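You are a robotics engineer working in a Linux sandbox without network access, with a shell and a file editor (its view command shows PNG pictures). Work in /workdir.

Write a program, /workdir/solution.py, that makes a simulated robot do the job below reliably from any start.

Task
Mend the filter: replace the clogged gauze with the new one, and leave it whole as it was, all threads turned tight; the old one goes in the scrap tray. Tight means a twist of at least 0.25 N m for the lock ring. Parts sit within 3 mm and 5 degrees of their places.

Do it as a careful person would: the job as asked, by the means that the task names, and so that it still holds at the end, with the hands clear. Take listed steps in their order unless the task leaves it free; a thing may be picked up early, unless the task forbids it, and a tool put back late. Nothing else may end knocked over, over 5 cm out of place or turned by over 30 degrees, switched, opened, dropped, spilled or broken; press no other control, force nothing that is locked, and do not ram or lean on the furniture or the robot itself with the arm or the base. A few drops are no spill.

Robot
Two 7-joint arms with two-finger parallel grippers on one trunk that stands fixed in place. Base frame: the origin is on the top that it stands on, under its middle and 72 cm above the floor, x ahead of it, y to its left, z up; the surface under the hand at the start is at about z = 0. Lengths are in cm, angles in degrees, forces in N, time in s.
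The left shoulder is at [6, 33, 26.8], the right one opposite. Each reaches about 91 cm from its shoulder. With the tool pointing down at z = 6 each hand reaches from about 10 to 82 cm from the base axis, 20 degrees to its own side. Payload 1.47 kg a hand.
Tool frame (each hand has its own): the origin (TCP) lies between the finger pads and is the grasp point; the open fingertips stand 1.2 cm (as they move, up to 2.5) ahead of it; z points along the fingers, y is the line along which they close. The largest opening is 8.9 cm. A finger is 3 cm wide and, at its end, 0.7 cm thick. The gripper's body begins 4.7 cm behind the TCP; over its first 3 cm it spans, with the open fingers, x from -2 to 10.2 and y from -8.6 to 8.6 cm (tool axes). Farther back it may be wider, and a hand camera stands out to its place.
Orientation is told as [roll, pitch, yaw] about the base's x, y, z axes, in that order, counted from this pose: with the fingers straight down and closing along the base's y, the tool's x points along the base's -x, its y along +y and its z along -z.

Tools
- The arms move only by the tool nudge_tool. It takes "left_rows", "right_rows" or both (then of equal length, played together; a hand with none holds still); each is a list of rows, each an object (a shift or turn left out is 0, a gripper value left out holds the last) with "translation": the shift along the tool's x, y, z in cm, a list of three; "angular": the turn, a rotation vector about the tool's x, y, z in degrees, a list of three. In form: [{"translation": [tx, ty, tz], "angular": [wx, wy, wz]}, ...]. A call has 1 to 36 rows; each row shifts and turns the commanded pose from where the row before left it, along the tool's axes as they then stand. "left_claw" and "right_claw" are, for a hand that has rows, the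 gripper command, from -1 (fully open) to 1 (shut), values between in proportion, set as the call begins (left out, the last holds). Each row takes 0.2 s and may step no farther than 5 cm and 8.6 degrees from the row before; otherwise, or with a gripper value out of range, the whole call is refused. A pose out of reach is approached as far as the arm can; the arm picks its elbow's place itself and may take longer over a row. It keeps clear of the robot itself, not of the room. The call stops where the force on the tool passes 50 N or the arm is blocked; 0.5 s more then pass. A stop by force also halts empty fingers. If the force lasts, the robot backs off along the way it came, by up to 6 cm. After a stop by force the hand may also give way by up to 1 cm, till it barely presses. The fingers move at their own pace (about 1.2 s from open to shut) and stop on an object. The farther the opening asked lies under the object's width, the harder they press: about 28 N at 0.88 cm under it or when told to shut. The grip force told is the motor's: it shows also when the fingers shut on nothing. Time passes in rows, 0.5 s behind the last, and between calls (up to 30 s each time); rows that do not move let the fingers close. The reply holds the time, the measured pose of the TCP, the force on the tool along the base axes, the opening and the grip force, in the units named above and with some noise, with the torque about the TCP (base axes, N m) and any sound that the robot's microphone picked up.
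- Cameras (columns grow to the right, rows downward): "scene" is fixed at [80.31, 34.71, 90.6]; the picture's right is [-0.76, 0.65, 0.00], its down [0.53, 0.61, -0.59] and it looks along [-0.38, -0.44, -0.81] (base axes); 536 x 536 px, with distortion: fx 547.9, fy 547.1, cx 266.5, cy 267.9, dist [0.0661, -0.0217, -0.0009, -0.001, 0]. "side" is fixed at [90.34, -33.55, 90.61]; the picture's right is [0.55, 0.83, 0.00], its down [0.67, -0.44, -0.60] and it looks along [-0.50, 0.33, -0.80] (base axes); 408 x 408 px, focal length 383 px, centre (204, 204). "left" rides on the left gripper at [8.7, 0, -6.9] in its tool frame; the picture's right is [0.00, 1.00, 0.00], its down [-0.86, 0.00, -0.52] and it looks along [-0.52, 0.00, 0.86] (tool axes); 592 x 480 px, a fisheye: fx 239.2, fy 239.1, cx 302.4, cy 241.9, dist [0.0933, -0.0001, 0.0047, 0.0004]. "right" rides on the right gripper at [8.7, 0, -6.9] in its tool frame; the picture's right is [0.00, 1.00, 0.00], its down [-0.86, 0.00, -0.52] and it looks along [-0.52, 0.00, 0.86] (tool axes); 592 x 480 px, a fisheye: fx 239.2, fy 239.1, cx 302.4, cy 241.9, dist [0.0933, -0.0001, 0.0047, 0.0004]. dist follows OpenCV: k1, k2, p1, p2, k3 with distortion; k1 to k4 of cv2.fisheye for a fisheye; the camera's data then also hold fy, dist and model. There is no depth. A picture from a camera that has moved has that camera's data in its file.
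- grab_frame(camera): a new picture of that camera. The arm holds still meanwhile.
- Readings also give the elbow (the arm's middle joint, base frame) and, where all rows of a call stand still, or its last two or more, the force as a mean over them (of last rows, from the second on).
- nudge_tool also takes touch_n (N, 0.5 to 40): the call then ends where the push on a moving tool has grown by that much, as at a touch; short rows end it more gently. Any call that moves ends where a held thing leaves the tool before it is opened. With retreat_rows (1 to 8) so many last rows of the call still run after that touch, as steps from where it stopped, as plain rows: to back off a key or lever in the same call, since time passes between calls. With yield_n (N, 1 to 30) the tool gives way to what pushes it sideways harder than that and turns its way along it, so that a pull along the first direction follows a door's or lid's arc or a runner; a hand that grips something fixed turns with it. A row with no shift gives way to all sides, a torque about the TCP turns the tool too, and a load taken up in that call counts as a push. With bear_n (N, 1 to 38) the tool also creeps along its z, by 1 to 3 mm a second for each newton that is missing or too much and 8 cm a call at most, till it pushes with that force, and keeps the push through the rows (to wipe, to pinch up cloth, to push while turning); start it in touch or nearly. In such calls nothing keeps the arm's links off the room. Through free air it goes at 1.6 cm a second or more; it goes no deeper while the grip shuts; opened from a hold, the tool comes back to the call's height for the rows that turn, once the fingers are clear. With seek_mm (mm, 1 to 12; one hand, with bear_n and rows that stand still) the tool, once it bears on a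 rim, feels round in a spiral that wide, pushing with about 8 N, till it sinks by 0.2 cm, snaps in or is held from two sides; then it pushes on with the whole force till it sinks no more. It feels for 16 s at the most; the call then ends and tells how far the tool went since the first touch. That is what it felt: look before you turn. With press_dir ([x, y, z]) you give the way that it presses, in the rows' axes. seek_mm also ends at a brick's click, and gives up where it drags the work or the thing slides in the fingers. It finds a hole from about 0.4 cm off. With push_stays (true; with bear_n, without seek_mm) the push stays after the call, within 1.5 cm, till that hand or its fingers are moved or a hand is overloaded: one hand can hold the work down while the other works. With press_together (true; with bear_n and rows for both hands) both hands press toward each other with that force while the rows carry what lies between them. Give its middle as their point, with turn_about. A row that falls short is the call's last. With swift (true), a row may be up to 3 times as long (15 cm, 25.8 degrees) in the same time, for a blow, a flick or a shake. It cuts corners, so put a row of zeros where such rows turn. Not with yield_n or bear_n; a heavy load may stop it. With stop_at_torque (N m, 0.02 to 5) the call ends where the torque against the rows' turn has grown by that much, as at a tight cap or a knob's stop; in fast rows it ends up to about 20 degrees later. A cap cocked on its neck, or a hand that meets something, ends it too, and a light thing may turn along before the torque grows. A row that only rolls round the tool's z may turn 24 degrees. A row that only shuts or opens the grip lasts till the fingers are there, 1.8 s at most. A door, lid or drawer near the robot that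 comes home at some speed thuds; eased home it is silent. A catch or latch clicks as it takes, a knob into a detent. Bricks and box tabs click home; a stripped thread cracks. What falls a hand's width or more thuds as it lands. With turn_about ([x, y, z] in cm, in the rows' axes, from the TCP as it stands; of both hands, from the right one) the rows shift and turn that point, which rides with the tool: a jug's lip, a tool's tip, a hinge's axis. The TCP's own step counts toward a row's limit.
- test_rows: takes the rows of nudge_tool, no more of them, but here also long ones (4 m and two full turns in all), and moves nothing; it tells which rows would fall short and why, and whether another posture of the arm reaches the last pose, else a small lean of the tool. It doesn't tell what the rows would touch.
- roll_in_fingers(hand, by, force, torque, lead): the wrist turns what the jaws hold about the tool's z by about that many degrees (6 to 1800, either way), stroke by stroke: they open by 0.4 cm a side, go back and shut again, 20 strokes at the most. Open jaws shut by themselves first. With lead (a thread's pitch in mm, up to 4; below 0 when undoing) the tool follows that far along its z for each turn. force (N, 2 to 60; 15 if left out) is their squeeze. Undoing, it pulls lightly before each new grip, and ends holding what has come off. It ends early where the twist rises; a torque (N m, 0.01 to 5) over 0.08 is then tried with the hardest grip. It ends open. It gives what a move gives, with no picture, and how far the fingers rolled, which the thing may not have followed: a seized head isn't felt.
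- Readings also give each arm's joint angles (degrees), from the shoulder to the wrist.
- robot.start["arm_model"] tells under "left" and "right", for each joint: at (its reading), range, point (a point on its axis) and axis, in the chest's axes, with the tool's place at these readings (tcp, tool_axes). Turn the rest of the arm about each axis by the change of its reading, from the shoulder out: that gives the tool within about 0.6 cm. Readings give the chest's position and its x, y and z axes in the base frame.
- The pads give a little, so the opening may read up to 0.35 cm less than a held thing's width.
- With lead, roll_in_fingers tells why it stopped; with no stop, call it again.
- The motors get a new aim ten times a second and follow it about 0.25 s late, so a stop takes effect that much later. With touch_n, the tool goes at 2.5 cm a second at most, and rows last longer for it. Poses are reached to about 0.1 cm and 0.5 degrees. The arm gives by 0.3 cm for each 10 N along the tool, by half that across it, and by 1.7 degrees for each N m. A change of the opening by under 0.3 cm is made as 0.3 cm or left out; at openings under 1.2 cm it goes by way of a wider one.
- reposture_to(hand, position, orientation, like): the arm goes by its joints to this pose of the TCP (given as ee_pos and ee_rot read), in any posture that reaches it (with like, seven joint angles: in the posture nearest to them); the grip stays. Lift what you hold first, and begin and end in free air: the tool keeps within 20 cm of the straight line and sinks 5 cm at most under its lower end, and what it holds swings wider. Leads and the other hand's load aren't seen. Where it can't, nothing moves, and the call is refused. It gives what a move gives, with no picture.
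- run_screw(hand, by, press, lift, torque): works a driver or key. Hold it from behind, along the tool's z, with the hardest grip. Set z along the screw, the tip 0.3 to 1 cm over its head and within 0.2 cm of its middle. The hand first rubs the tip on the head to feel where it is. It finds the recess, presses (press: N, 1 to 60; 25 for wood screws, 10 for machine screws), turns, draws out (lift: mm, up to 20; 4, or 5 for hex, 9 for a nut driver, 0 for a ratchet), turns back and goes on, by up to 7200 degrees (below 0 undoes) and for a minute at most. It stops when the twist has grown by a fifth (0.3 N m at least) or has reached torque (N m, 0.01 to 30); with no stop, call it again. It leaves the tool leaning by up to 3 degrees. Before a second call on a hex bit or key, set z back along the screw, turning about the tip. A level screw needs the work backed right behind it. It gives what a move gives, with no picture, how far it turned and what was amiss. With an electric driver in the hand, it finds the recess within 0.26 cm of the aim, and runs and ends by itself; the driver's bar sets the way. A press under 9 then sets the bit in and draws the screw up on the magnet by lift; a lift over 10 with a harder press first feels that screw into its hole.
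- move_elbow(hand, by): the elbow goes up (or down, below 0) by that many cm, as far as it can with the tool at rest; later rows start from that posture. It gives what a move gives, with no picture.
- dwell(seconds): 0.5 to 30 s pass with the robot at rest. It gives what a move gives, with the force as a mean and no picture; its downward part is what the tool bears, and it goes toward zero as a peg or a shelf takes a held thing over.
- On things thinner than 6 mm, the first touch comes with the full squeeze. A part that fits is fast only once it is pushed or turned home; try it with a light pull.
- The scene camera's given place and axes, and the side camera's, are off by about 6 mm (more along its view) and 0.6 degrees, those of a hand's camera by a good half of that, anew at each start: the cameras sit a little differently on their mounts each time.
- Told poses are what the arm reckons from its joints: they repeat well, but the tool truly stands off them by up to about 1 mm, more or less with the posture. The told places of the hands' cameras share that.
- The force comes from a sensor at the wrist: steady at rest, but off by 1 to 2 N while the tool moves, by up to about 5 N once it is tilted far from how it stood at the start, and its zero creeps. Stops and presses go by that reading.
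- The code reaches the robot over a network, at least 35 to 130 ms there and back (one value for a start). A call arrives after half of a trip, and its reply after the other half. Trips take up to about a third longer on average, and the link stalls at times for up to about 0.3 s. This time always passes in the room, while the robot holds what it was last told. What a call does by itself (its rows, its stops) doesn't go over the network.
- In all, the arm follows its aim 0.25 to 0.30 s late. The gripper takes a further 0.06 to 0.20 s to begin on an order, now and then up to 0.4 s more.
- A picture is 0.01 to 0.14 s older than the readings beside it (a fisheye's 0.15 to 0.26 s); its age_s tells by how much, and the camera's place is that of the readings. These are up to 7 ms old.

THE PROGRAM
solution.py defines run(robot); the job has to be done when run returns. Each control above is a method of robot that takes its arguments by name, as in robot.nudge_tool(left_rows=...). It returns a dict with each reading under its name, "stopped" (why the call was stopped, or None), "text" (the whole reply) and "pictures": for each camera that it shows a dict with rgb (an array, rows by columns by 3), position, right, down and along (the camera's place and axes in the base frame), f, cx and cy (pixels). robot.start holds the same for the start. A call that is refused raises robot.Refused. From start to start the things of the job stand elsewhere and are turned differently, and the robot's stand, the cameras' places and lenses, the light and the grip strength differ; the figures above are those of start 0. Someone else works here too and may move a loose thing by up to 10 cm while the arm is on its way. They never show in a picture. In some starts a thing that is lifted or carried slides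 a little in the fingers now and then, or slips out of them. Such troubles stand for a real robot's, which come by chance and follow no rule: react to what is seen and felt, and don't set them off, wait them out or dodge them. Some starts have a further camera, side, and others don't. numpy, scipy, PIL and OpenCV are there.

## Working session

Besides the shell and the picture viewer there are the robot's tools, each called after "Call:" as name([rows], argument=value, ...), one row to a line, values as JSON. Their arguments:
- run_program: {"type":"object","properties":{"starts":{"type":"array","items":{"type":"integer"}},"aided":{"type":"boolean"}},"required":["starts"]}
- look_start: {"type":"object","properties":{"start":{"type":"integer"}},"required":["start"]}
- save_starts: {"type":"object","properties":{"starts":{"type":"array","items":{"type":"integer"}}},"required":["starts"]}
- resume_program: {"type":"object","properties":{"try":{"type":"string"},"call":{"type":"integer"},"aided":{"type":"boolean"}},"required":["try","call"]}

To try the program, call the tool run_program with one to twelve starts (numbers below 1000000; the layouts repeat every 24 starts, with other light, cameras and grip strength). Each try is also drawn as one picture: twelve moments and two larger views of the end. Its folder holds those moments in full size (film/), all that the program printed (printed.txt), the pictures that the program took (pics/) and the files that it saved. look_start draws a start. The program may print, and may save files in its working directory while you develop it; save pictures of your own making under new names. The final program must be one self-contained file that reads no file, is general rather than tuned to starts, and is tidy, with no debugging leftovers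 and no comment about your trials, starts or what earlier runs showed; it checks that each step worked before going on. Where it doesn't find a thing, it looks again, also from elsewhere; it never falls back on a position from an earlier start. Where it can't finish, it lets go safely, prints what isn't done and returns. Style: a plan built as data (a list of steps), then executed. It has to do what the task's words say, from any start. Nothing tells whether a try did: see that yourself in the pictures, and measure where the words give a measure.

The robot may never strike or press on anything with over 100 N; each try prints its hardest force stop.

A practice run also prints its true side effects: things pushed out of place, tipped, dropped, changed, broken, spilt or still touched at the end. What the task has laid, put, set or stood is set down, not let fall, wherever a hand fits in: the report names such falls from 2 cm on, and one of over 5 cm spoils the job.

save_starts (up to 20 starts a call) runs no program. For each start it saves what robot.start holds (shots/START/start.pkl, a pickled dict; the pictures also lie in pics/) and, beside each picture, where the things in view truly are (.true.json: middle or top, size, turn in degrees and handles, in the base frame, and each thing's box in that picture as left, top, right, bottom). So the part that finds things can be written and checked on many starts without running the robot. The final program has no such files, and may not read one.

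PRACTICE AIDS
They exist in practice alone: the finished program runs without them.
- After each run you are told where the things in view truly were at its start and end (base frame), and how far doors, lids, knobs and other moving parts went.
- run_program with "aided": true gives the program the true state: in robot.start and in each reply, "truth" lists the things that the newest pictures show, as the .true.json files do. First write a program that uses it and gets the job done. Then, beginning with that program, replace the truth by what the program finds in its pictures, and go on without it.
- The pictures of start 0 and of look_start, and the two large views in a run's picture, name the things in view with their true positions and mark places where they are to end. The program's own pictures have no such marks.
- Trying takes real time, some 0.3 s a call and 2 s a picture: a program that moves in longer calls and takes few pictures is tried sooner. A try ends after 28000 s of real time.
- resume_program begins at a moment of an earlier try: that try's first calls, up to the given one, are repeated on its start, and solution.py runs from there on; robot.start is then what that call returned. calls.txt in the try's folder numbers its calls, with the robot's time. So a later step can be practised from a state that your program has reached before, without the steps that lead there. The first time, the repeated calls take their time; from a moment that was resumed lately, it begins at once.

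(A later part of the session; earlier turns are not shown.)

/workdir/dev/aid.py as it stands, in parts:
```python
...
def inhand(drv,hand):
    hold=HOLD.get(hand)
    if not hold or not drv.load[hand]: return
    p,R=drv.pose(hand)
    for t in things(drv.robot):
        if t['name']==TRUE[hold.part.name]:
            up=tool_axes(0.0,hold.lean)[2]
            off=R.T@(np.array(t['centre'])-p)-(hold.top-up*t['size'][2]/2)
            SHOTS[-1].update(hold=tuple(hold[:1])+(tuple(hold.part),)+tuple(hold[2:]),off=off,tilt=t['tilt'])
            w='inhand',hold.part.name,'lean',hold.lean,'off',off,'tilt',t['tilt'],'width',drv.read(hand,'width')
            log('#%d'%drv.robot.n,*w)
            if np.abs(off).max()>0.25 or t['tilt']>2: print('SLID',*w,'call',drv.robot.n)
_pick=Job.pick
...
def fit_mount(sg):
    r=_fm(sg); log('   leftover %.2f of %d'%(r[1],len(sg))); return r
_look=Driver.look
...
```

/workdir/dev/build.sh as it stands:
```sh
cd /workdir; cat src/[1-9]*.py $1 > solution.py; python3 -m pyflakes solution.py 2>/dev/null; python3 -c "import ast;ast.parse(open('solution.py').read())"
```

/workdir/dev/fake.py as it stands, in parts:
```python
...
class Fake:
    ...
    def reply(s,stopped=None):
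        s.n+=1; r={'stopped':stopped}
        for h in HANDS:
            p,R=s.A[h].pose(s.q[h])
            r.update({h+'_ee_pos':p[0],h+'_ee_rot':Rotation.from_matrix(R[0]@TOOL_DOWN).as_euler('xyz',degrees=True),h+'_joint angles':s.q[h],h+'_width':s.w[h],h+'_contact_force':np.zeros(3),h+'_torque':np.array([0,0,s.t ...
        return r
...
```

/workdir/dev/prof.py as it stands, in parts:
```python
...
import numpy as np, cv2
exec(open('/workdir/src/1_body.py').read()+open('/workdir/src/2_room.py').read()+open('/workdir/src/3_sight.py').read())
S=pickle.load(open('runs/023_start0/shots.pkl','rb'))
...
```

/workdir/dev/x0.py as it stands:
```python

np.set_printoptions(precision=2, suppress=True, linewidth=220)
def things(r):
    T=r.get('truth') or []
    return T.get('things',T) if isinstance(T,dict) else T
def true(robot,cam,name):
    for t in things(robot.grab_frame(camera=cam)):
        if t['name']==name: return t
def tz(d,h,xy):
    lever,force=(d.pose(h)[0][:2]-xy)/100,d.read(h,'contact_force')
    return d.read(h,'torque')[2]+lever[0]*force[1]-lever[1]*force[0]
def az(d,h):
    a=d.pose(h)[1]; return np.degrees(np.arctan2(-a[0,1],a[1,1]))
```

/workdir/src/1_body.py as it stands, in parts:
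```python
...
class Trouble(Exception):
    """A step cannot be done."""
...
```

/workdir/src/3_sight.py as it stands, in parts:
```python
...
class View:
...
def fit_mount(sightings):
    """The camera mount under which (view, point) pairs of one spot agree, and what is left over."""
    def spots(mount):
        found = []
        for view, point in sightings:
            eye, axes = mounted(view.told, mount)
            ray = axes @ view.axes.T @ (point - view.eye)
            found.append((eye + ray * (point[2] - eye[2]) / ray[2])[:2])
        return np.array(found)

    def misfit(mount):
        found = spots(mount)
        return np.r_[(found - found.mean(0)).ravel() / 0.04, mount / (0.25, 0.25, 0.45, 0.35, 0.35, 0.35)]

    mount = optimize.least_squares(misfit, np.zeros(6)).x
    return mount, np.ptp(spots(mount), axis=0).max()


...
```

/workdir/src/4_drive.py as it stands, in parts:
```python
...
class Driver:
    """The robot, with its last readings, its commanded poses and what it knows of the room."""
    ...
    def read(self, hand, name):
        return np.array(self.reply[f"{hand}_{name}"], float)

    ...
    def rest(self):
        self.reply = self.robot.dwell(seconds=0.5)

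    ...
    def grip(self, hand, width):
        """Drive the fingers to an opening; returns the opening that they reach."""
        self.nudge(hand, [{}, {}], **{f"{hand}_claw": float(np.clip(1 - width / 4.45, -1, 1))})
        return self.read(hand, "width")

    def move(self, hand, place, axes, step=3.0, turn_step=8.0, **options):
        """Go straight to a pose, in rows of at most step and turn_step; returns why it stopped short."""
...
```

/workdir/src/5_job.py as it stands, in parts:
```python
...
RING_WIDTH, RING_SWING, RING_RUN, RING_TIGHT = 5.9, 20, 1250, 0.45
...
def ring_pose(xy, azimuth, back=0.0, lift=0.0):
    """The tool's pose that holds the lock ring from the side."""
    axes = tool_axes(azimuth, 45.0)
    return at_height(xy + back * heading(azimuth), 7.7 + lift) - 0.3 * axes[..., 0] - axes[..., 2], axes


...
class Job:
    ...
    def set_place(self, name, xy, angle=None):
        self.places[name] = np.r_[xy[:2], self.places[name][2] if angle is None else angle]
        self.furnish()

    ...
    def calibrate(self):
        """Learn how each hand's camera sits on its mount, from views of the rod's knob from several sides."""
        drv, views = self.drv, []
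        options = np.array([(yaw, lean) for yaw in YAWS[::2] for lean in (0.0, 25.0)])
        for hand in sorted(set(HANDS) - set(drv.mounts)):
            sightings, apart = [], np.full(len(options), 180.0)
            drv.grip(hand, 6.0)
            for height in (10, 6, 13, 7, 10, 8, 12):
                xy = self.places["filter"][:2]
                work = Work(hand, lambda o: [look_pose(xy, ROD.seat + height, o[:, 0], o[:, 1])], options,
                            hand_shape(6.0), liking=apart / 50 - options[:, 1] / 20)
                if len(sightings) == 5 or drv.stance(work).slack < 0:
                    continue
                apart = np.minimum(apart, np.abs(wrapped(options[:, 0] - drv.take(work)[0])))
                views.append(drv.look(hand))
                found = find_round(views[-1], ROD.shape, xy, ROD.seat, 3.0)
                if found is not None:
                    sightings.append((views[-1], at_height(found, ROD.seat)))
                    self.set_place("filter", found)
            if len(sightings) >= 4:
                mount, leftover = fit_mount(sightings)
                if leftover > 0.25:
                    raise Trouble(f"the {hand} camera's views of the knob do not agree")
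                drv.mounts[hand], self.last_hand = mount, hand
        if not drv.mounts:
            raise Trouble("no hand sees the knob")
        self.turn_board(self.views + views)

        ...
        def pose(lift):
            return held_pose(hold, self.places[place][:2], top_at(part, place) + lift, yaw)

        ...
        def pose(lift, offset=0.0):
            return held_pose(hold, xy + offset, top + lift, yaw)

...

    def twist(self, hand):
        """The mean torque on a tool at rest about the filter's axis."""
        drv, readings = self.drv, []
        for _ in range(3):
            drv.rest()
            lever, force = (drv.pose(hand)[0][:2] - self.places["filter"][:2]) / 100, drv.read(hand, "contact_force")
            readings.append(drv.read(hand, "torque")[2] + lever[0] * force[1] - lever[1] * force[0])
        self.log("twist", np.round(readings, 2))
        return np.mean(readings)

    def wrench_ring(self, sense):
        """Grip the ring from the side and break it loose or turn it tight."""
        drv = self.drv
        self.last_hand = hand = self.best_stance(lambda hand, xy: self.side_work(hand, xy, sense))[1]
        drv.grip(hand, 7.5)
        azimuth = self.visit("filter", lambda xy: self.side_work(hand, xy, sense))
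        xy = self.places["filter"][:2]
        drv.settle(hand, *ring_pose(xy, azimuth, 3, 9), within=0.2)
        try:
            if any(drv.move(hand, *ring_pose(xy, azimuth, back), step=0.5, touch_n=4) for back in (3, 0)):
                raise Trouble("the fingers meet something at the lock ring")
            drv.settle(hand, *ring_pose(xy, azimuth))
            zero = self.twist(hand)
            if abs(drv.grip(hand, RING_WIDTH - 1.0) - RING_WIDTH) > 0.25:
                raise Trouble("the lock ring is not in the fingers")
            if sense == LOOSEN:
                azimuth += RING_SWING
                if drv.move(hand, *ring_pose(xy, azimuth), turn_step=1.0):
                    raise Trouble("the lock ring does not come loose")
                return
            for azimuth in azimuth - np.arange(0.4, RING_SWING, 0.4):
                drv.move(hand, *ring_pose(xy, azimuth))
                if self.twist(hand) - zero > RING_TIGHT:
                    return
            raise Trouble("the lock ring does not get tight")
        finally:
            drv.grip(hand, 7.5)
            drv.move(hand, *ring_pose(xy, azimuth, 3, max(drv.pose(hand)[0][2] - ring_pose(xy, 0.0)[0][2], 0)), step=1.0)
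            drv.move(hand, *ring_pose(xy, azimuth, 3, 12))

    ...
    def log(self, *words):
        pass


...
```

```bash
cd /workdir; cat > dev/x2.py <<'EOF'
def run(robot):
    d=Driver(robot); h='right'; xy=np.array([41.2,-5.02]); a=75.0
    def sample(tag,n=6,pic=True):
        T=[];F=[];W=[];A=[]
        for _ in range(n):
            d.rest(); T.append(tz(d,h,xy)); F.append(d.read(h,'contact_force')); W.append((d.read(h,'width'),d.read(h,'finger_force'))); A.append(az(d,h))
        t=true(robot,h,'lock ring') if pic else None
        print(tag,'az %.2f'%np.mean(A),'T',np.array(T),'mean %.2f'%np.mean(T),'ring',t and (t['yaw']))
    def extra(): 
        e=[l for l in d.reply['text'].split('\n') if l and not l.startswith(('t:','left_','right_','chest','left joints','right joints','head pan'))]
        if e: print(e)
    d.grip(h,4.9); sample('gripped',8)
    for s in [-2]*6+[-3]*12:
        a+=s; d.move(h,*ring_pose(xy,a)); extra(); sample('cmd %.0f'%a)
    d.grip(h,7.5); sample('open',2)
EOF
cat dev/x0.py dev/x2.py > /tmp/x.py; sh dev/build.sh /tmp/x.py; head -50 runs/032_start11/printed.txt | cut -c1-200 | grep -v "^left\|^chest" | head -32
```

```text
open az 74.9 T [0.02 0.06] mean 0.04 F [-0.4  0.8  0.3] w [7.49 0.05] ring (90.0, [41.0, -5.0, 7.3])
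t: 186.1
right_ee_pos: [41.28, -4.07, 8.21]
right_ee_rot: [0.3, 45.0, 75.3]
right_contact_force: [-3.7, 1.8, 0.4]
right_mean force: [-2.22, 1.68, 0.96]
right_torque: [0.15, -0.13, 0.23]
right_width: 5.92
right_finger_force: 27.1
right_joint angles: [49.9, 41.0, -1.1, 86.7, -17.4, 94.1, 159.1]
right_elbow: [21.01, -15.31, 45.48]
right joints allow a turn about the tool's z of: [20.0, -360.0]
gripped az 75.1 T [ 0.18  0.07 -0.16 -0.18  0.06  0.22  0.24  0.24] mean 0.08 F [-3.4  2.   1.4] w [ 5.92 27.43] ring (90.0, [41.0, -5.0, 7.3])
t: 198.3
right_ee_pos: [41.28, -4.07, 8.21]
right_ee_rot: [0.1, 45.1, 75.1]
right_contact_force: [-3.7, 2.3, 2.8]
right_mean force: [-3.33, 2.23, 1.41]
right_torque: [0.0, 0.23, -0.04]
right_width: 5.92
right_finger_force: 27.3
right_joint angles: [50.0, 41.0, -1.1, 86.7, -17.4, 94.0, 159.3]
right_elbow: [21.01, -15.31, 45.48]
cmd 76 az 76.1 T [-0.1   0.06  0.22  0.21 -0.16 -0.16] mean 0.01 F [-4.5  0.4  1.8] w [ 5.92 27.55] ring (91.0, [41.0, -5.0, 7.3])
cmd 77 az 77.2 T [-0.16 -0.08 -0.06 -0.2  -0.08 -0.  ] mean -0.10 F [-2.6  2.   1.1] w [ 5.92 26.88] ring (92.0, [41.0, -5.0, 7.3])
cmd 78 az 78.1 T [ 0.14  0.14  0.15  0.05 -0.1  -0.1 ] mean 0.05 F [-3.2  1.4  1. ] w [ 5.92 27.03] ring (93.0, [41.0, -5.0, 7.3])
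cmd 79 az 79.2 T [-0.08 -0.04 -0.13  0.11  0.03  0.02] mean -0.01 F [-3.1  1.3  0.8] w [ 5.92 27.12] ring (93.0, [41.0, -5.0, 7.3])
cmd 80 az 80.1 T [-0.04 -0.03 -0.05 -0.04 -0.   -0.03] mean -0.03 F [-2.5  2.   1.4] w [ 5.92 26.8 ] ring (94.0, [41.0, -5.0, 7.3])
```

Call:
resume_program(try="runs/031_start11", call=117, aided=true)

```text
start 11: the program ran to its end; ended at 329 s after 158 calls; force stops 0; side effects: none; picture: runs/033_start11/film.png
truly, at the start (base frame, cm): gauze middle [37.0, -37.7, 2.9], turned 18.0 degrees; filter canister middle [41.0, -5.0, 11.3], turned 90.0 degrees; magnet rod middle [41.0, -5.0, 13.9], turned 90.0 degrees; lock ring middle [41.0, -5.0, 7.3], turned 90.0 degrees; scrap top [47.5, 28.9, 0.4], turned 92.0 degrees; magnet stand middle [37.0, -29.0, 1.5], turned 90.0 degrees; leaflet middle [23.8, 26.8, 13.3], turned 94.0 degrees; scrap tray middle [47.5, 28.9, 1.3], turned 92.0 degrees
truly, at the end (base frame, cm): gauze middle [37.0, -37.7, 2.9], turned 18.0 degrees; filter canister middle [41.0, -5.0, 11.3], turned 90.0 degrees; magnet rod middle [37.0, -28.8, 3.6], turned -46.0 degrees; lock ring middle [41.0, -5.0, 7.3], turned 75.0 degrees; scrap top [47.5, 28.9, 0.4], turned 92.0 degrees; magnet stand middle [37.0, -28.9, 1.5], turned 90.0 degrees; scrap tray middle [47.5, 28.9, 1.3], turned 92.0 degrees; leaflet middle [23.8, 26.8, 13.3], turned 94.0 degrees
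gripped az 75.02 T [-0.18 -0.14 -0.18 -0.14 -0.16 -0.18 -0.07 -0.03] mean -0.14 ring None
cmd 73 az 73.40 T [ 0.3   0.35  0.23 -0.1   0.07 -0.08] mean 0.13 ring None
cmd 71 az 71.53 T [0.34 0.08 0.43 0.45 0.33 0.31] mean 0.32 ring None
cmd 69 az 69.83 T [ 0.46  0.28  0.48  0.49  0.28 -0.08] mean 0.32 ring None
cmd 67 az 67.73 T [0.64 0.33 0.21 0.37 0.56 0.44] mean 0.43 ring None
cmd 65 az 65.85 T [0.6  0.61 0.24 0.21 0.29 0.43] mean 0.39 ring None
cmd 63 az 64.14 T [0.83 0.86 0.28 0.47 0.77 0.16] mean 0.56 ring None
cmd 60 az 61.67 T [0.89 1.08 0.53 0.61 0.95 0.73] mean 0.80 ring None
cmd 57 az 57.93 T [0.64 0.46 0.32 0.2  0.27 0.67] mean 0.43 ring None
cmd 54 az 54.56 T [0.2  0.32 0.51 0.4  0.14 0.45] mean 0.34 ring None
cmd 51 az 51.70 T [ 0.29  0.21 -0.07  0.51  0.46  0.45] mean 0.31 ring None
cmd 48 az 49.28 T [0.78 0.67 0.84 0.58 0.55 0.49] mean 0.65 ring None
cmd 45 az 46.45 T [0.83 0.93 0.86 0.61 0.63 0.51] mean 0.73 ring None
cmd 42 az 43.37 T [0.69 0.68 0.7  0.73 0.4  0.71] mean 0.65 ring None
cmd 39 az 40.08 T [0.71 0.83 0.85 0.44 0.77 0.71] mean 0.72 ring None
cmd 36 az 36.84 T [0.58 0.34 0.54 0.32 0.19 0.17] mean 0.36 ring None
cmd 33 az 33.67 T [0.27 0.51 0.12 0.07 0.41 0.44] mean 0.30 ring None
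cmd 30 az 30.87 T [0.68 0.67 0.61 0.61 0.7  0.51] mean 0.63 ring None
cmd 27 az 28.57 T [0.76 0.81 0.86 0.63 0.65 0.59] mean 0.71 ring None
open az 28.23 T [0.03 0.03] mean 0.03 ring None
```

```bash
cd /workdir; python3 - <<'EOF'
p='src/3_sight.py'; s=open(p).read()
s=s.replace('''    """The camera mount under which (view, point) pairs of one spot agree, and what is left over."""''','''    """The camera mount under which (view, point) pairs of one spot agree best, and the spots that they give."""''')
s=s.replace("    return mount, np.ptp(spots(mount), axis=0).max()","    return mount, spots(mount)")
open(p,'w').write(s)
p='src/5_job.py'; s=open(p).read()
s=s.replace('''                mount, leftover = fit_mount(sightings)
                if leftover > 0.25:
                    raise Trouble(f"the {hand} camera's views of the knob do not agree")
''','''                mount, spots = fit_mount(sightings)
                if np.ptp(spots, axis=0).max() > 0.25:
                    raise Trouble(f"the {hand} camera's views of the knob do not agree")
                self.set_place("filter", spots.mean(0))
''')
a=s.index("    def twist(self, hand):"); b=s.index("    def wrench_ring(")
s=s[:a]+'''    def twists(self, hand):
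        """Some readings of the torque on a tool at rest about the filter's axis."""
        drv, readings = self.drv, []
        for _ in range(3):
            drv.rest()
            lever, force = (drv.pose(hand)[0][:2] - self.places["filter"][:2]) / 100, drv.read(hand, "contact_force")
            readings.append(drv.read(hand, "torque")[2] + lever[0] * force[1] - lever[1] * force[0])
        self.log("twist", np.round(readings, 2))
        return np.array(readings)

'''+s[b:]
s=s.replace("zero = self.twist(hand)","zero, firm = self.twists(hand).mean(), 0")
s=s.replace('''            for azimuth in azimuth - np.arange(0.4, RING_SWING, 0.4):
                drv.move(hand, *ring_pose(xy, azimuth))
                if self.twist(hand) - zero > RING_TIGHT:
                    return
''','''            for azimuth in azimuth - np.arange(1, RING_SWING + 1):
                drv.move(hand, *ring_pose(xy, azimuth))
                firm += np.sum(self.twists(hand) - zero > RING_TIGHT)
                if firm >= 3:
                    return
''')
open(p,'w').write(s)
p='dev/aid.py'; s=open(p).read()
s=s.replace("log('   leftover %.2f of %d'%(r[1],len(sg)))","log('   leftover %.2f of %d'%(np.ptp(r[1],axis=0).max(),len(sg)))").replace("np.abs(off).max()>0.25 or t['tilt']>2","np.abs(off).max()>0.33 or t['tilt']>2")
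open(p,'w').write(s)
EOF
python3 dev/fake.py 2 3 | cut -c1-200; sh dev/build.sh dev/aid.py
```

```text
The filter is mended.
2 | | | r7.1 r3.0 r3.0 | r4.3 | r5.5 | r5.3 r4.4 r4.4 | r5.7 r3.1 r3.1 | r5.8 r7.9 r7.9 | r3.7 r7.6 r7.6 | r3.5 r5.7 r5.6 | r3.9 r3.7 r3.6 | r5.5 | r2.8 | r3.6 r7.1 r7.1 | swings 50 12s
The filter is mended.
3 | | | L-25 r10.7 r1.6 r1.5 | r4.0 | l3.2 | l2.6 l3.9 l3.9 | l4.5 l3.2 l3.2 | l4.6 l2.4* l2.4* | l3.6 l4.5 l4.5 | l3.2 l4.5 l4.5 | l3.9 l2.6 l2.6 | l3.2 | l8.6 | L-25 r1.6 r10.7 r10.7 | swings 64 13s
```

Call:
run_program(starts=[24,26,27,28,29,31,33,36,38,39,41,45], aided=true)

```text
start 24: the program ran to its end; ended at 459 s after 275 calls; force stops 0; side effects: none; picture: runs/034_start24/film.png
truly, at the start (base frame, cm): gauze middle [50.5, -20.4, 2.9], turned -143.0 degrees; filter canister middle [41.0, -15.0, 11.3], turned 90.0 degrees; magnet rod middle [41.0, -15.0, 13.9], turned 90.0 degrees; lock ring middle [41.0, -15.0, 7.3], turned 90.0 degrees; scrap top [45.6, 16.0, 0.4], turned 111.0 degrees; leaflet middle [20.0, 4.4, 13.3], turned 100.0 degrees; magnet stand middle [37.0, -39.0, 1.5], turned 90.0 degrees; scrap tray middle [45.6, 16.0, 1.3], turned 111.0 degrees
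truly, at the end (base frame, cm): gauze middle [50.5, -20.4, 2.9], turned -143.0 degrees; flow baffle middle [51.9, -1.1, 0.9], turned 89.0 degrees; filter canister middle [49.0, -34.0, 3.9], turned 7.0 degrees; magnet rod middle [37.1, -39.1, 3.6], turned -61.0 degrees; lock ring middle [48.9, -34.0, 1.2], turned 38.0 degrees; clogged gauze middle [52.2, 8.4, 1.4], turned -94.0 degrees; scrap top [45.5, 16.0, 0.4], turned 111.0 degrees; leaflet middle [20.0, 4.4, 13.3], turned 100.0 degrees; magnet stand middle [37.1, -39.0, 1.5], turned 90.0 degrees; scrap tray middle [45.5, 16.0, 1.3], turned 111.0 degrees
Trouble with the step 'put the clogged gauze in the scrap tray': the clogged gauze is not in the fingers.
Trouble with the step 'put the clogged gauze in the scrap tray': the clogged gauze is not in the fingers.
Trouble with the step 'put the clogged gauze in the scrap tray': the clogged gauze is not in the fingers.
Trouble with the step 'put the clogged gauze in the scrap tray': the clogged gauze is not in the fingers.
Not done: put the clogged gauze in the scrap tray; fit the new gauze; fit the flow baffle; fit the canister and ring; run the lock ring on; tighten the lock ring; fit the magnet rod; take the hands away.
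calls 275 t 459 cpu 18

start 26: the program ran to its end; ended at 737 s after 460 calls; force stops 0; side effects: none; picture: runs/034_start26/film.png
truly, at the start (base frame, cm): gauze middle [39.7, -47.0, 2.9], turned -76.0 degrees; filter canister middle [41.0, -15.0, 11.3], turned 90.0 degrees; magnet rod middle [41.0, -15.0, 13.9], turned 90.0 degrees; lock ring middle [41.0, -15.0, 7.3], turned 90.0 degrees; scrap top [42.7, 12.5, 0.4], turned 117.0 degrees; leaflet middle [20.9, 0.8, 13.3], turned 95.0 degrees; magnet stand middle [37.0, -39.0, 1.5], turned 90.0 degrees; scrap tray middle [42.7, 12.5, 1.3], turned 117.0 degrees
truly, at the end (base frame, cm): gauze middle [41.0, -15.1, 9.9], turned 29.0 degrees; filter canister middle [41.1, -15.0, 11.3], turned 20.0 degrees; magnet rod middle [41.1, -14.9, 13.9], turned -46.0 degrees; lock ring middle [41.0, -15.0, 7.3], turned 36.0 degrees; clogged gauze middle [42.2, 13.0, 3.3], turned 96.0 degrees; scrap top [42.7, 12.5, 0.4], turned 117.0 degrees
The filter is mended.
calls 460 t 737 cpu 25

start 27: the program ran to its end; ended at 1142 s after 788 calls; force stops 0; side effects: none; picture: runs/034_start27/film.png
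truly, at the start (base frame, cm): gauze middle [30.5, -31.3, 2.9], turned 86.0 degrees; filter canister middle [21.0, -15.0, 11.3], turned 90.0 degrees; magnet rod middle [21.0, -15.0, 13.9], turned 90.0 degrees; lock ring middle [21.0, -15.0, 7.3], turned 90.0 degrees; scrap top [16.9, 11.7, 0.4], turned 94.0 degrees; magnet stand middle [17.0, -39.0, 1.5], turned 90.0 degrees; scrap tray middle [16.9, 11.7, 1.3], turned 94.0 degrees
truly, at the end (base frame, cm): gauze middle [21.0, -15.1, 9.9], turned 46.0 degrees; filter canister middle [21.1, -15.0, 11.3], turned 96.0 degrees; magnet rod middle [21.0, -15.0, 13.9], turned 88.0 degrees; lock ring middle [21.0, -15.0, 7.3], turned 100.0 degrees; clogged gauze middle [17.1, 12.0, 3.3], turned 30.0 degrees; scrap top [16.9, 11.7, 0.4], turned 94.0 degrees
Trouble with the step 'break the lock ring loose': the fingers meet something at the lock ring.
SLID inhand magnet rod lean -25.0 off [ 0.05  0.03 -0.07] tilt 3 width 2.35 call 667
Trouble with the step 'fit the magnet rod': the magnet rod does not go in.
The filter is mended.
calls 788 t 1142 cpu 31

start 28: the program ran to its end; ended at 1168 s after 837 calls; force stops 0; side effects: none; picture: runs/034_start28/film.png
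truly, at the start (base frame, cm): gauze middle [34.3, 9.5, 2.9], turned -62.0 degrees; filter canister middle [21.0, 25.0, 11.3], turned 90.0 degrees; magnet rod middle [21.0, 25.0, 13.9], turned 90.0 degrees; lock ring middle [21.0, 25.0, 7.3], turned 90.0 degrees; scrap top [21.6, 52.0, 0.4], turned 83.0 degrees; scrap tray middle [21.6, 52.0, 1.3], turned 83.0 degrees; magnet stand middle [17.0, 1.0, 1.5], turned 90.0 degrees
truly, at the end (base frame, cm): gauze middle [21.0, 25.0, 9.9], turned -113.0 degrees; filter canister middle [21.1, 25.0, 11.3], turned 23.0 degrees; magnet rod middle [21.1, 25.0, 13.9], turned 90.0 degrees; lock ring middle [21.0, 25.0, 7.3], turned 73.0 degrees; clogged gauze middle [20.0, 52.0, 3.3], turned -42.0 degrees; scrap top [21.6, 52.0, 0.4], turned 83.0 degrees
The filter is mended.
calls 837 t 1168 cpu 31

start 29: the program ran to its end; ended at 1047 s after 719 calls; force stops 0; side effects: none; picture: runs/034_start29/film.png
truly, at the start (base frame, cm): gauze middle [16.5, -10.2, 2.9], turned 75.0 degrees; filter canister middle [9.0, -15.0, 11.3], turned -90.0 degrees; magnet rod middle [9.0, -15.0, 13.9], turned -90.0 degrees; lock ring middle [9.0, -15.0, 7.3], turned -90.0 degrees; scrap top [5.8, -49.8, 0.4], turned -96.0 degrees; leaflet middle [35.7, -26.4, 13.3], turned -101.0 degrees
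truly, at the end (base frame, cm): filter canister middle [9.1, -15.0, 11.3], turned -44.0 degrees; magnet rod middle [9.1, -14.9, 13.9], turned -75.0 degrees; lock ring middle [9.0, -15.0, 7.3], turned 110.0 degrees; clogged gauze middle [6.1, -50.0, 3.3], turned 123.0 degrees; scrap top [5.8, -49.8, 0.4], turned -96.0 degrees; scrap tray middle [5.8, -49.8, 1.3], turned -96.0 degrees
The filter is mended.
calls 719 t 1047 cpu 32

start 31: the program ran to its end; ended at 799 s after 527 calls; force stops 0; side effects: none; picture: runs/034_start31/film.png
truly, at the start (base frame, cm): gauze middle [13.3, -3.6, 2.9], turned -60.0 degrees; filter canister middle [16.0, 10.0, 11.3], turned 90.0 degrees; magnet rod middle [16.0, 10.0, 13.9], turned 90.0 degrees; lock ring middle [16.0, 10.0, 7.3], turned 90.0 degrees; scrap top [21.5, 33.7, 0.4], turned 104.0 degrees; scrap tray middle [21.5, 33.7, 1.3], turned 104.0 degrees
truly, at the end (base frame, cm): gauze middle [16.0, 9.9, 9.9], turned -33.0 degrees; filter canister middle [16.1, 10.0, 11.3], turned -35.0 degrees; magnet rod middle [16.1, 10.0, 13.9], turned -165.0 degrees; lock ring middle [16.0, 10.0, 7.3], turned -75.0 degrees; clogged gauze middle [20.3, 33.9, 3.3], turned 155.0 degrees; scrap top [21.5, 33.7, 0.4], turned 104.0 degrees
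The filter is mended.
calls 527 t 799 cpu 28

start 33: the program ran to its end; ended at 794 s after 506 calls; force stops 0; side effects: none; picture: runs/034_start33/film.png
truly, at the start (base frame, cm): gauze middle [42.5, -46.1, 2.9], turned 109.0 degrees; filter canister middle [41.0, -15.0, 11.3], turned 90.0 degrees; magnet rod middle [41.0, -15.0, 13.9], turned 90.0 degrees; lock ring middle [41.0, -15.0, 7.3], turned 90.0 degrees; scrap top [45.8, 9.1, 0.4], turned 100.0 degrees; magnet stand middle [37.0, -39.0, 1.5], turned 90.0 degrees; scrap tray middle [45.8, 9.1, 1.3], turned 100.0 degrees; leaflet middle [20.1, -1.5, 13.3], turned 85.0 degrees
truly, at the end (base frame, cm): gauze middle [41.0, -14.9, 9.9], turned 94.0 degrees; filter canister middle [41.0, -15.0, 11.3], turned 119.0 degrees; magnet rod middle [41.0, -15.0, 13.9], turned -60.0 degrees; lock ring middle [41.0, -15.0, 7.3], turned -34.0 degrees; clogged gauze middle [45.0, 9.0, 3.3], turned 96.0 degrees; scrap top [45.8, 9.1, 0.4], turned 100.0 degrees
The filter is mended.
calls 506 t 794 cpu 24

start 36: the program ran to its end; ended at 1244 s after 965 calls; force stops 0; side effects: sf bowl is still touched; picture: runs/034_start36/film.png
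truly, at the start (base frame, cm): gauze middle [21.0, -4.9, 2.9], turned -67.0 degrees; filter canister middle [16.0, 20.0, 11.3], turned 90.0 degrees; magnet rod middle [16.0, 20.0, 13.9], turned 90.0 degrees; lock ring middle [16.0, 20.0, 7.3], turned 90.0 degrees; scrap top [18.4, 45.7, 0.4], turned 72.0 degrees; scrap tray middle [18.4, 45.7, 1.3], turned 72.0 degrees; magnet stand middle [12.0, -4.0, 1.5], turned 90.0 degrees
truly, at the end (base frame, cm): gauze middle [16.0, 20.0, 9.9], turned -146.0 degrees; flow baffle middle [16.0, 19.9, 13.0], turned -124.0 degrees; filter canister middle [0.1, 15.9, 13.3], turned 154.0 degrees; magnet rod middle [12.1, -4.0, 3.6], turned -29.0 degrees; lock ring middle [0.1, 15.9, 9.3], turned -56.0 degrees; clogged gauze middle [17.9, 46.0, 3.3], turned 154.0 degrees; scrap top [18.4, 45.7, 0.4], turned 72.0 degrees; leaflet middle [-16.5, 30.4, 13.3], turned 78.0 degrees; magnet stand middle [12.0, -4.0, 1.5], turned 90.0 degrees; scrap tray middle [18.4, 45.7, 1.3], turned 72.0 degrees
SLID inhand canister lean 0.0 off [-0.13 -0.08  0.97] tilt 1 width 4.23 call 739
Trouble with the step 'fit the canister and ring': the canister does not go in.
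Traceback (most recent call last):
  File "solution.py", line 1383, in run
    try: _run(spy)
         ~~~~^^^^^
  File "solution.py", line 1277, in run
    step.action(job, *step.arguments)
    ~~~~~~~~~~~^^^^^^^^^^^^^^^^^^^^^^
  File "solution.py", line 1057, in carry
    hold, slack = self.choose_hold(part, [self.where[part]] + [goal] * (goal != "table"))
                  ~~~~~~~~~~~~~~~~^^^^^^^^^^^^^^^^^^^^^^^^^^^^^^^^^^^^^^^^^^^^^^^^^^^^^^^
  File "solution.py", line 1030, in choose_hold
    stances = [self.drv.stance(self.part_work(hold, p, self.places[p][:2])) for p in places]
                                                       ~~~~~~~~~~~^^^
KeyError: None
calls 965 t 1244 cpu 24

start 38: the program ran to its end; ended at 557 s after 389 calls; force stops 0; side effects: sf gauze old on the floor; picture: runs/034_start38/film.png
truly, at the start (base frame, cm): gauze middle [21.9, -28.6, 2.9], turned -142.0 degrees; filter canister middle [11.0, 15.0, 11.3], turned 90.0 degrees; magnet rod middle [11.0, 15.0, 13.9], turned 90.0 degrees; lock ring middle [11.0, 15.0, 7.3], turned 90.0 degrees; scrap top [9.1, 50.0, 0.4], turned 60.0 degrees
truly, at the end (base frame, cm): gauze middle [21.9, -28.6, 2.9], turned -142.0 degrees; flow baffle middle [21.8, -3.1, 0.9], turned 89.0 degrees; filter canister middle [24.8, 15.0, 3.9], turned 85.0 degrees; magnet rod middle [7.0, -9.0, 3.6], turned 105.0 degrees; lock ring middle [24.8, 14.9, 1.2], turned -94.0 degrees; scrap top [9.1, 50.0, 0.4], turned 60.0 degrees; magnet stand middle [7.0, -9.0, 1.5], turned 90.0 degrees; leaflet middle [-23.5, 25.8, 13.3], turned 74.0 degrees; scrap tray middle [9.1, 50.0, 1.3], turned 60.0 degrees
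Trouble with the step 'look over the table': the filter is not found.
Trouble with the step 'put the clogged gauze in the scrap tray': the filter is not seen as it should be.
Trouble with the step 'put the clogged gauze in the scrap tray': the filter is not seen as it should be.
Trouble with the step 'put the clogged gauze in the scrap tray': the filter is not seen as it should be.
Trouble with the step 'put the clogged gauze in the scrap tray': the filter is not seen as it should be.
Not done: put the clogged gauze in the scrap tray; fit the new gauze; fit the flow baffle; fit the canister and ring; run the lock ring on; tighten the lock ring; fit the magnet rod; take the hands away.
calls 389 t 557 cpu 34

start 39: the program ran to its end; ended at 508 s after 321 calls; force stops 0; side effects: none; picture: runs/034_start39/film.png
truly, at the start (base frame, cm): gauze middle [6.2, 5.7, 2.9], turned 1.0 degrees; filter canister middle [9.0, -15.0, 11.3], turned -90.0 degrees; magnet rod middle [9.0, -15.0, 13.9], turned -90.0 degrees; lock ring middle [9.0, -15.0, 7.3], turned -90.0 degrees; scrap top [2.2, -51.1, 0.4], turned -114.0 degrees; leaflet middle [31.8, -48.2, 13.3], turned -84.0 degrees
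truly, at the end (base frame, cm): gauze middle [6.2, 5.7, 2.9], turned 1.0 degrees; flow baffle middle [24.9, -0.2, 0.9], turned -91.0 degrees; filter canister middle [25.0, -15.1, 3.9], turned -89.0 degrees; magnet rod middle [13.1, 9.2, 3.6], turned 151.0 degrees; lock ring middle [25.0, -15.1, 1.2], turned 124.0 degrees; clogged gauze middle [2.2, -50.8, 3.3], turned 98.0 degrees; scrap top [2.2, -51.1, 0.4], turned -114.0 degrees; scrap tray middle [2.2, -51.1, 1.3], turned -114.0 degrees; leaflet middle [31.8, -48.2, 13.3], turned -84.0 degrees
Trouble with the step 'fit the new gauze': the right arm has no room to work.
Trouble with the step 'fit the new gauze': the right arm has no room to work.
Trouble with the step 'fit the new gauze': the right arm has no room to work.
Trouble with the step 'fit the new gauze': the right arm has no room to work.
Not done: fit the new gauze; fit the flow baffle; fit the canister and ring; run the lock ring on; tighten the lock ring; fit the magnet rod; take the hands away.
calls 321 t 508 cpu 32

start 41: the program ran to its end; ended at 589 s after 362 calls; force stops 0; side effects: none; picture: runs/034_start41/film.png
truly, at the start (base frame, cm): gauze middle [4.2, 49.7, 2.9], turned 86.0 degrees; filter canister middle [9.0, 15.0, 11.3], turned -90.0 degrees; magnet rod middle [9.0, 15.0, 13.9], turned -90.0 degrees; lock ring middle [9.0, 15.0, 7.3], turned -90.0 degrees; scrap top [2.7, -16.7, 0.4], turned -125.0 degrees; leaflet middle [38.3, -2.2, 13.3], turned -107.0 degrees; magnet stand middle [13.0, 39.0, 1.5], turned -90.0 degrees
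truly, at the end (base frame, cm): gauze middle [4.2, 49.7, 2.9], turned 86.0 degrees; flow baffle middle [-3.9, 17.9, 6.0], turned 87.0 degrees; filter canister middle [23.2, 12.1, 3.9], turned -90.0 degrees; magnet rod middle [13.3, 39.1, 3.6], turned -35.0 degrees; lock ring middle [23.1, 12.0, 1.2], turned 43.0 degrees; clogged gauze middle [-3.8, 18.0, 2.9], turned 87.0 degrees; scrap top [2.7, -16.7, 0.4], turned -125.0 degrees
Trouble with the step 'set the flow baffle aside': the right arm has no room to work.
Trouble with the step 'set the flow baffle aside': the left arm has no room to work.
Trouble with the step 'set the flow baffle aside': the left arm has no room to work.
Trouble with the step 'set the flow baffle aside': the left arm has no room to work.
Not done: set the flow baffle aside; put the clogged gauze in the scrap tray; fit the new gauze; fit the flow baffle; fit the canister and ring; run the lock ring on; tighten the lock ring; fit the magnet rod; take the hands away.
calls 362 t 589 cpu 22

start 45: the program ran to its end; ended at 1092 s after 728 calls; force stops 0; side effects: none; picture: runs/034_start45/film.png
truly, at the start (base frame, cm): gauze middle [3.4, -16.8, 2.9], turned 86.0 degrees; filter canister middle [6.0, 15.0, 11.3], turned 90.0 degrees; magnet rod middle [6.0, 15.0, 13.9], turned 90.0 degrees; lock ring middle [6.0, 15.0, 7.3], turned 90.0 degrees
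truly, at the end (base frame, cm): gauze middle [6.0, 15.0, 9.9], turned 116.0 degrees; filter canister middle [6.0, 15.1, 11.3], turned 90.0 degrees; magnet rod middle [5.9, 15.1, 13.9], turned 90.0 degrees; lock ring middle [6.0, 15.0, 7.3], turned 157.0 degrees; clogged gauze middle [1.1, 50.0, 3.3], turned -70.0 degrees; scrap tray middle [1.0, 50.0, 1.3], turned 103.0 degrees
SLID inhand magnet rod lean 0.0 off [-0.01  0.04  0.45] tilt 0 width 2.39 call 89
SLID inhand magnet rod lean 0.0 off [-0.05 -0.01  0.51] tilt 0 width 2.39 call 94
The filter is mended.
calls 728 t 1092 cpu 41
```

```bash
cd /workdir; L(){ awk "/$2/{p=1} p" runs/034_start$1/log.txt | grep -v "posture off" | head -$3 | cut -c1-200; echo ------; }; L 24 "STEP set the flow" 30; L 38 "STEP look" 8;  L 38 "STEP set the flow" 18; L 41 "STEP set the flow" 24; L 39 "STEP fit the new" 12
```

```text
#175 t320 STEP set the flow baffle aside
#175 t320 hold right flow baffle 0.0
   took right option 0.0 slack 5.5 [  25.  -10.    0.  128.    0.   62. -155.] strain 1
#179 t326 measure filter baffle expected [ 41.03 -15.05] 13.9 true [ 41.  -15.   13.9   0. ] error [ 0.07 -0.09] found [ 41.07 -15.09] score 0.46
#199 inhand flow baffle lean 0.0 off [ 0.15 -0.06  0.01] tilt 1 width 3.15
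   #200 reposture_to heard: thud
   took right option 0.0 slack 4.0 [  34.   28.   -0.   99.   -0.   53. -146.] strain 1
#202 inhand flow baffle lean 0.0 off [ 0.14 -0.08  0.08] tilt 1 width 3.15
#202 t359 measure flow baffle None expected [52. -1.] 0.0 true None error None found [52. -1.] score 0.00
#208 t367 put flow baffle [0. 0.] short 0.07
   took right option 0.0 slack 4.0 [  34.   28.   -0.   99.    0.   52. -147.] strain 1
#214 t374 measure flow baffle baffle expected [52. -1.] 1.8 true [51.9 -1.1  1.8  0. ] error [ 0.12 -0.02] found [52.02 -1.12] score 0.49
#214 t374 STEP put the clogged gauze in the scrap tray
#214 t374 hold right clogged gauze 0.0
   took right option 0.0 slack 5.7 [  28.  -10.   -3.  129.   -0.   60. -154.] strain 6
#218 t379 measure filter gauze expected [ 41.07 -15.09] 12.8 true [ 50.5 -20.4   5.8   0. ] error [-10.93   5.37] found [ 39.57 -15.03] score 0.28
   took right option 0.0 slack 4.4 [  29.  -12.   -2.  132.   -0.   60. -153.] strain 5
#221 t383 measure filter gauze expected [ 39.57 -15.03] 12.8 true [ 50.5 -20.4   5.8   0. ] error [-11.19   5.37] found [ 39.31 -15.03] score 0.28
#230 t398 STEP put the clogged gauze in the scrap tray
#230 t398 hold right clogged gauze 0.0
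   took right option 0.0 slack 4.2 [  29.  -13.   -2.  132.   -1.   61. -152.] strain 5
#234 t402 measure filter gauze expected [ 39.31 -15.03] 12.8 true [ 50.5 -20.4   5.8   0. ] error [-11.31   5.37] found [ 39.19 -15.03] score 0.28
#249 t422 STEP put the clogged gauze in the scrap tray
#249 t422 hold right clogged gauze 0.0
   took right option 0.0 slack 4.1 [  29.  -13.   -2.  132.   -1.   61. -153.] strain 5
#253 t426 measure filter gauze expected [ 39.19 -15.03] 12.8 true [ 50.5 -20.4   5.8   0. ] error [-11.29   5.37] found [ 39.21 -15.03] score 0.31
#262 t441 STEP put the clogged gauze in the scrap tray
#262 t441 hold right clogged gauze 0.0
   took right option 0.0 slack 4.1 [  29.  -13.   -2.  132.   -1.   61. -153.] strain 5
#266 t444 measure filter gauze expected [ 39.21 -15.03] 12.8 true [ 50.5 -20.4   5.8   0. ] error [-11.25   5.41] found [ 39.25 -14.99] score 0.29
------
#0 t0 STEP look over the table
#38 t55 STEP look over the table
#55 t81 survey [-42. -49.  32.  79.] [-24.3   24.49  72.8 ] {'filter': array([ 9.5, 15. , 90. ]), 'tray': array([ 9., 50., 60.]), 'stand': array([ 7., -9.,  0.]), 'new gauze': array([ 22.5, -28. ,   0
#55 t81 STEP learn how the hand cameras sit
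   took left option [60.  0.] slack 6.9 [ 79. -63.   0. 155.  -0.  88. -41.] strain 0
   took left option [-120.    0.] slack 3.3 [ 88. -63. -10. 160.  -8.  82. 144.] strain 31
   took left option [150.   0.] slack 7.4 [ 60. -63.   8. 149.   7.  93.  34.] strain 28
   took left option [-30.   0.] slack 4.2 [ 110.  -70.  -24.  158.  -23.   91. -109.] strain 85
------
#297 t456 STEP set the flow baffle aside
#297 t456 hold right flow baffle 0.0
   took right option -150.0 slack 3.5 [ 75.   0.  11. 117.  -0.  63.  56.] strain 22
#301 t461 measure filter baffle expected [11.3  15.04] 13.9 true [11.  15.  13.9  0. ] error [0.2  0.02] found [11.2  15.02] score 0.47
#315 inhand flow baffle lean 0.0 off [-0.17  0.05 -0.01] tilt 0 width 3.13
   #316 reposture_to heard: thud
   took right option -150.0 slack 5.1 [ 62. -18.   2. 157.   1.  41.  33.] strain 5
#318 inhand flow baffle lean 0.0 off [-0.18  0.03 -0.07] tilt 0 width 3.13
#318 t486 measure flow baffle None expected [22. -3.] 0.0 true None error None found [22. -3.] score 0.00
#324 t493 put flow baffle [0. 0.] short -0.02
   took right option -150.0 slack 5.1 [ 60. -18.   4. 157.   2.  41.  33.] strain 9
#330 t499 measure flow baffle baffle expected [22. -3.] 1.8 true [21.8 -3.1  1.8  0. ] error [ 0.26 -0.02] found [22.06 -3.12] score 0.46
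#330 t499 STEP put the clogged gauze in the scrap tray
#330 t499 hold left clogged gauze 20.0
   took left option -45.0 slack 2.7 [  66.  -30.   -4.  144.    4.   84. -163.] strain 9
#341 t517 measure filter gauze expected [11.2  15.02] 12.8 true [ 21.9 -28.6   5.8   0. ] error None found None score 0.23
   took left option -45.0 slack 2.6 [  66.  -29.   -4.  144.    4.   84. -163.] strain 9
#344 t520 measure filter gauze expected [11.2  15.02] 12.8 true [ 21.9 -28.6   5.8   0. ] error None found None score 0.21
------
#305 t511 STEP set the flow baffle aside
#305 t511 hold right flow baffle 0.0
   took right option -150.0 slack 3.0 [ 75.  -0.  14. 117.   0.  63.  59.] strain 28
#309 t516 measure filter baffle expected [ 8.81 15.04] 13.9 true [ 9.  15.  13.9  0. ] error [-0.17  0.04] found [ 8.83 15.04] score 0.47
#321 inhand flow baffle lean 0.0 off [0.1  0.08 0.05] tilt 0 width 3.12
   took right option 30.0 slack 2.5 [  76.   21.   24.  112.  -11.   49. -104.] strain 57
#325 inhand flow baffle lean 0.0 off [ 0.14 -0.08 -0.04] tilt 0 width 3.12
#325 t543 measure flow baffle None expected [-4. 18.] 0.0 true None error None found [-4. 18.] score 0.00
#337 t555 put flow baffle [0. 0.] short 0.49
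#343 t562 put flow baffle [0.13 0.  ] short 0.33
   took right option 30.0 slack 2.5 [  78.   21.   22.  113.  -10.   48. -104.] strain 52
#349 t568 measure flow baffle baffle expected [-4. 18.] 1.8 true [-3.9 17.9  6.9  0. ] error None found None score 0.16
#353 t570 STEP set the flow baffle aside
#353 t570 hold left flow baffle 55.0
#360 t585 STEP set the flow baffle aside
#360 t585 hold left flow baffle 55.0
#361 t587 STEP set the flow baffle aside
#361 t587 hold left flow baffle 55.0
------
#317 t492 STEP fit the new gauze
#317 t492 hold right new gauze 0.0
#318 t496 STEP fit the new gauze
#318 t496 hold right new gauze 0.0
#319 t500 STEP fit the new gauze
#319 t500 hold right new gauze 0.0
#320 t504 STEP fit the new gauze
#320 t504 hold right new gauze 0.0
------
```

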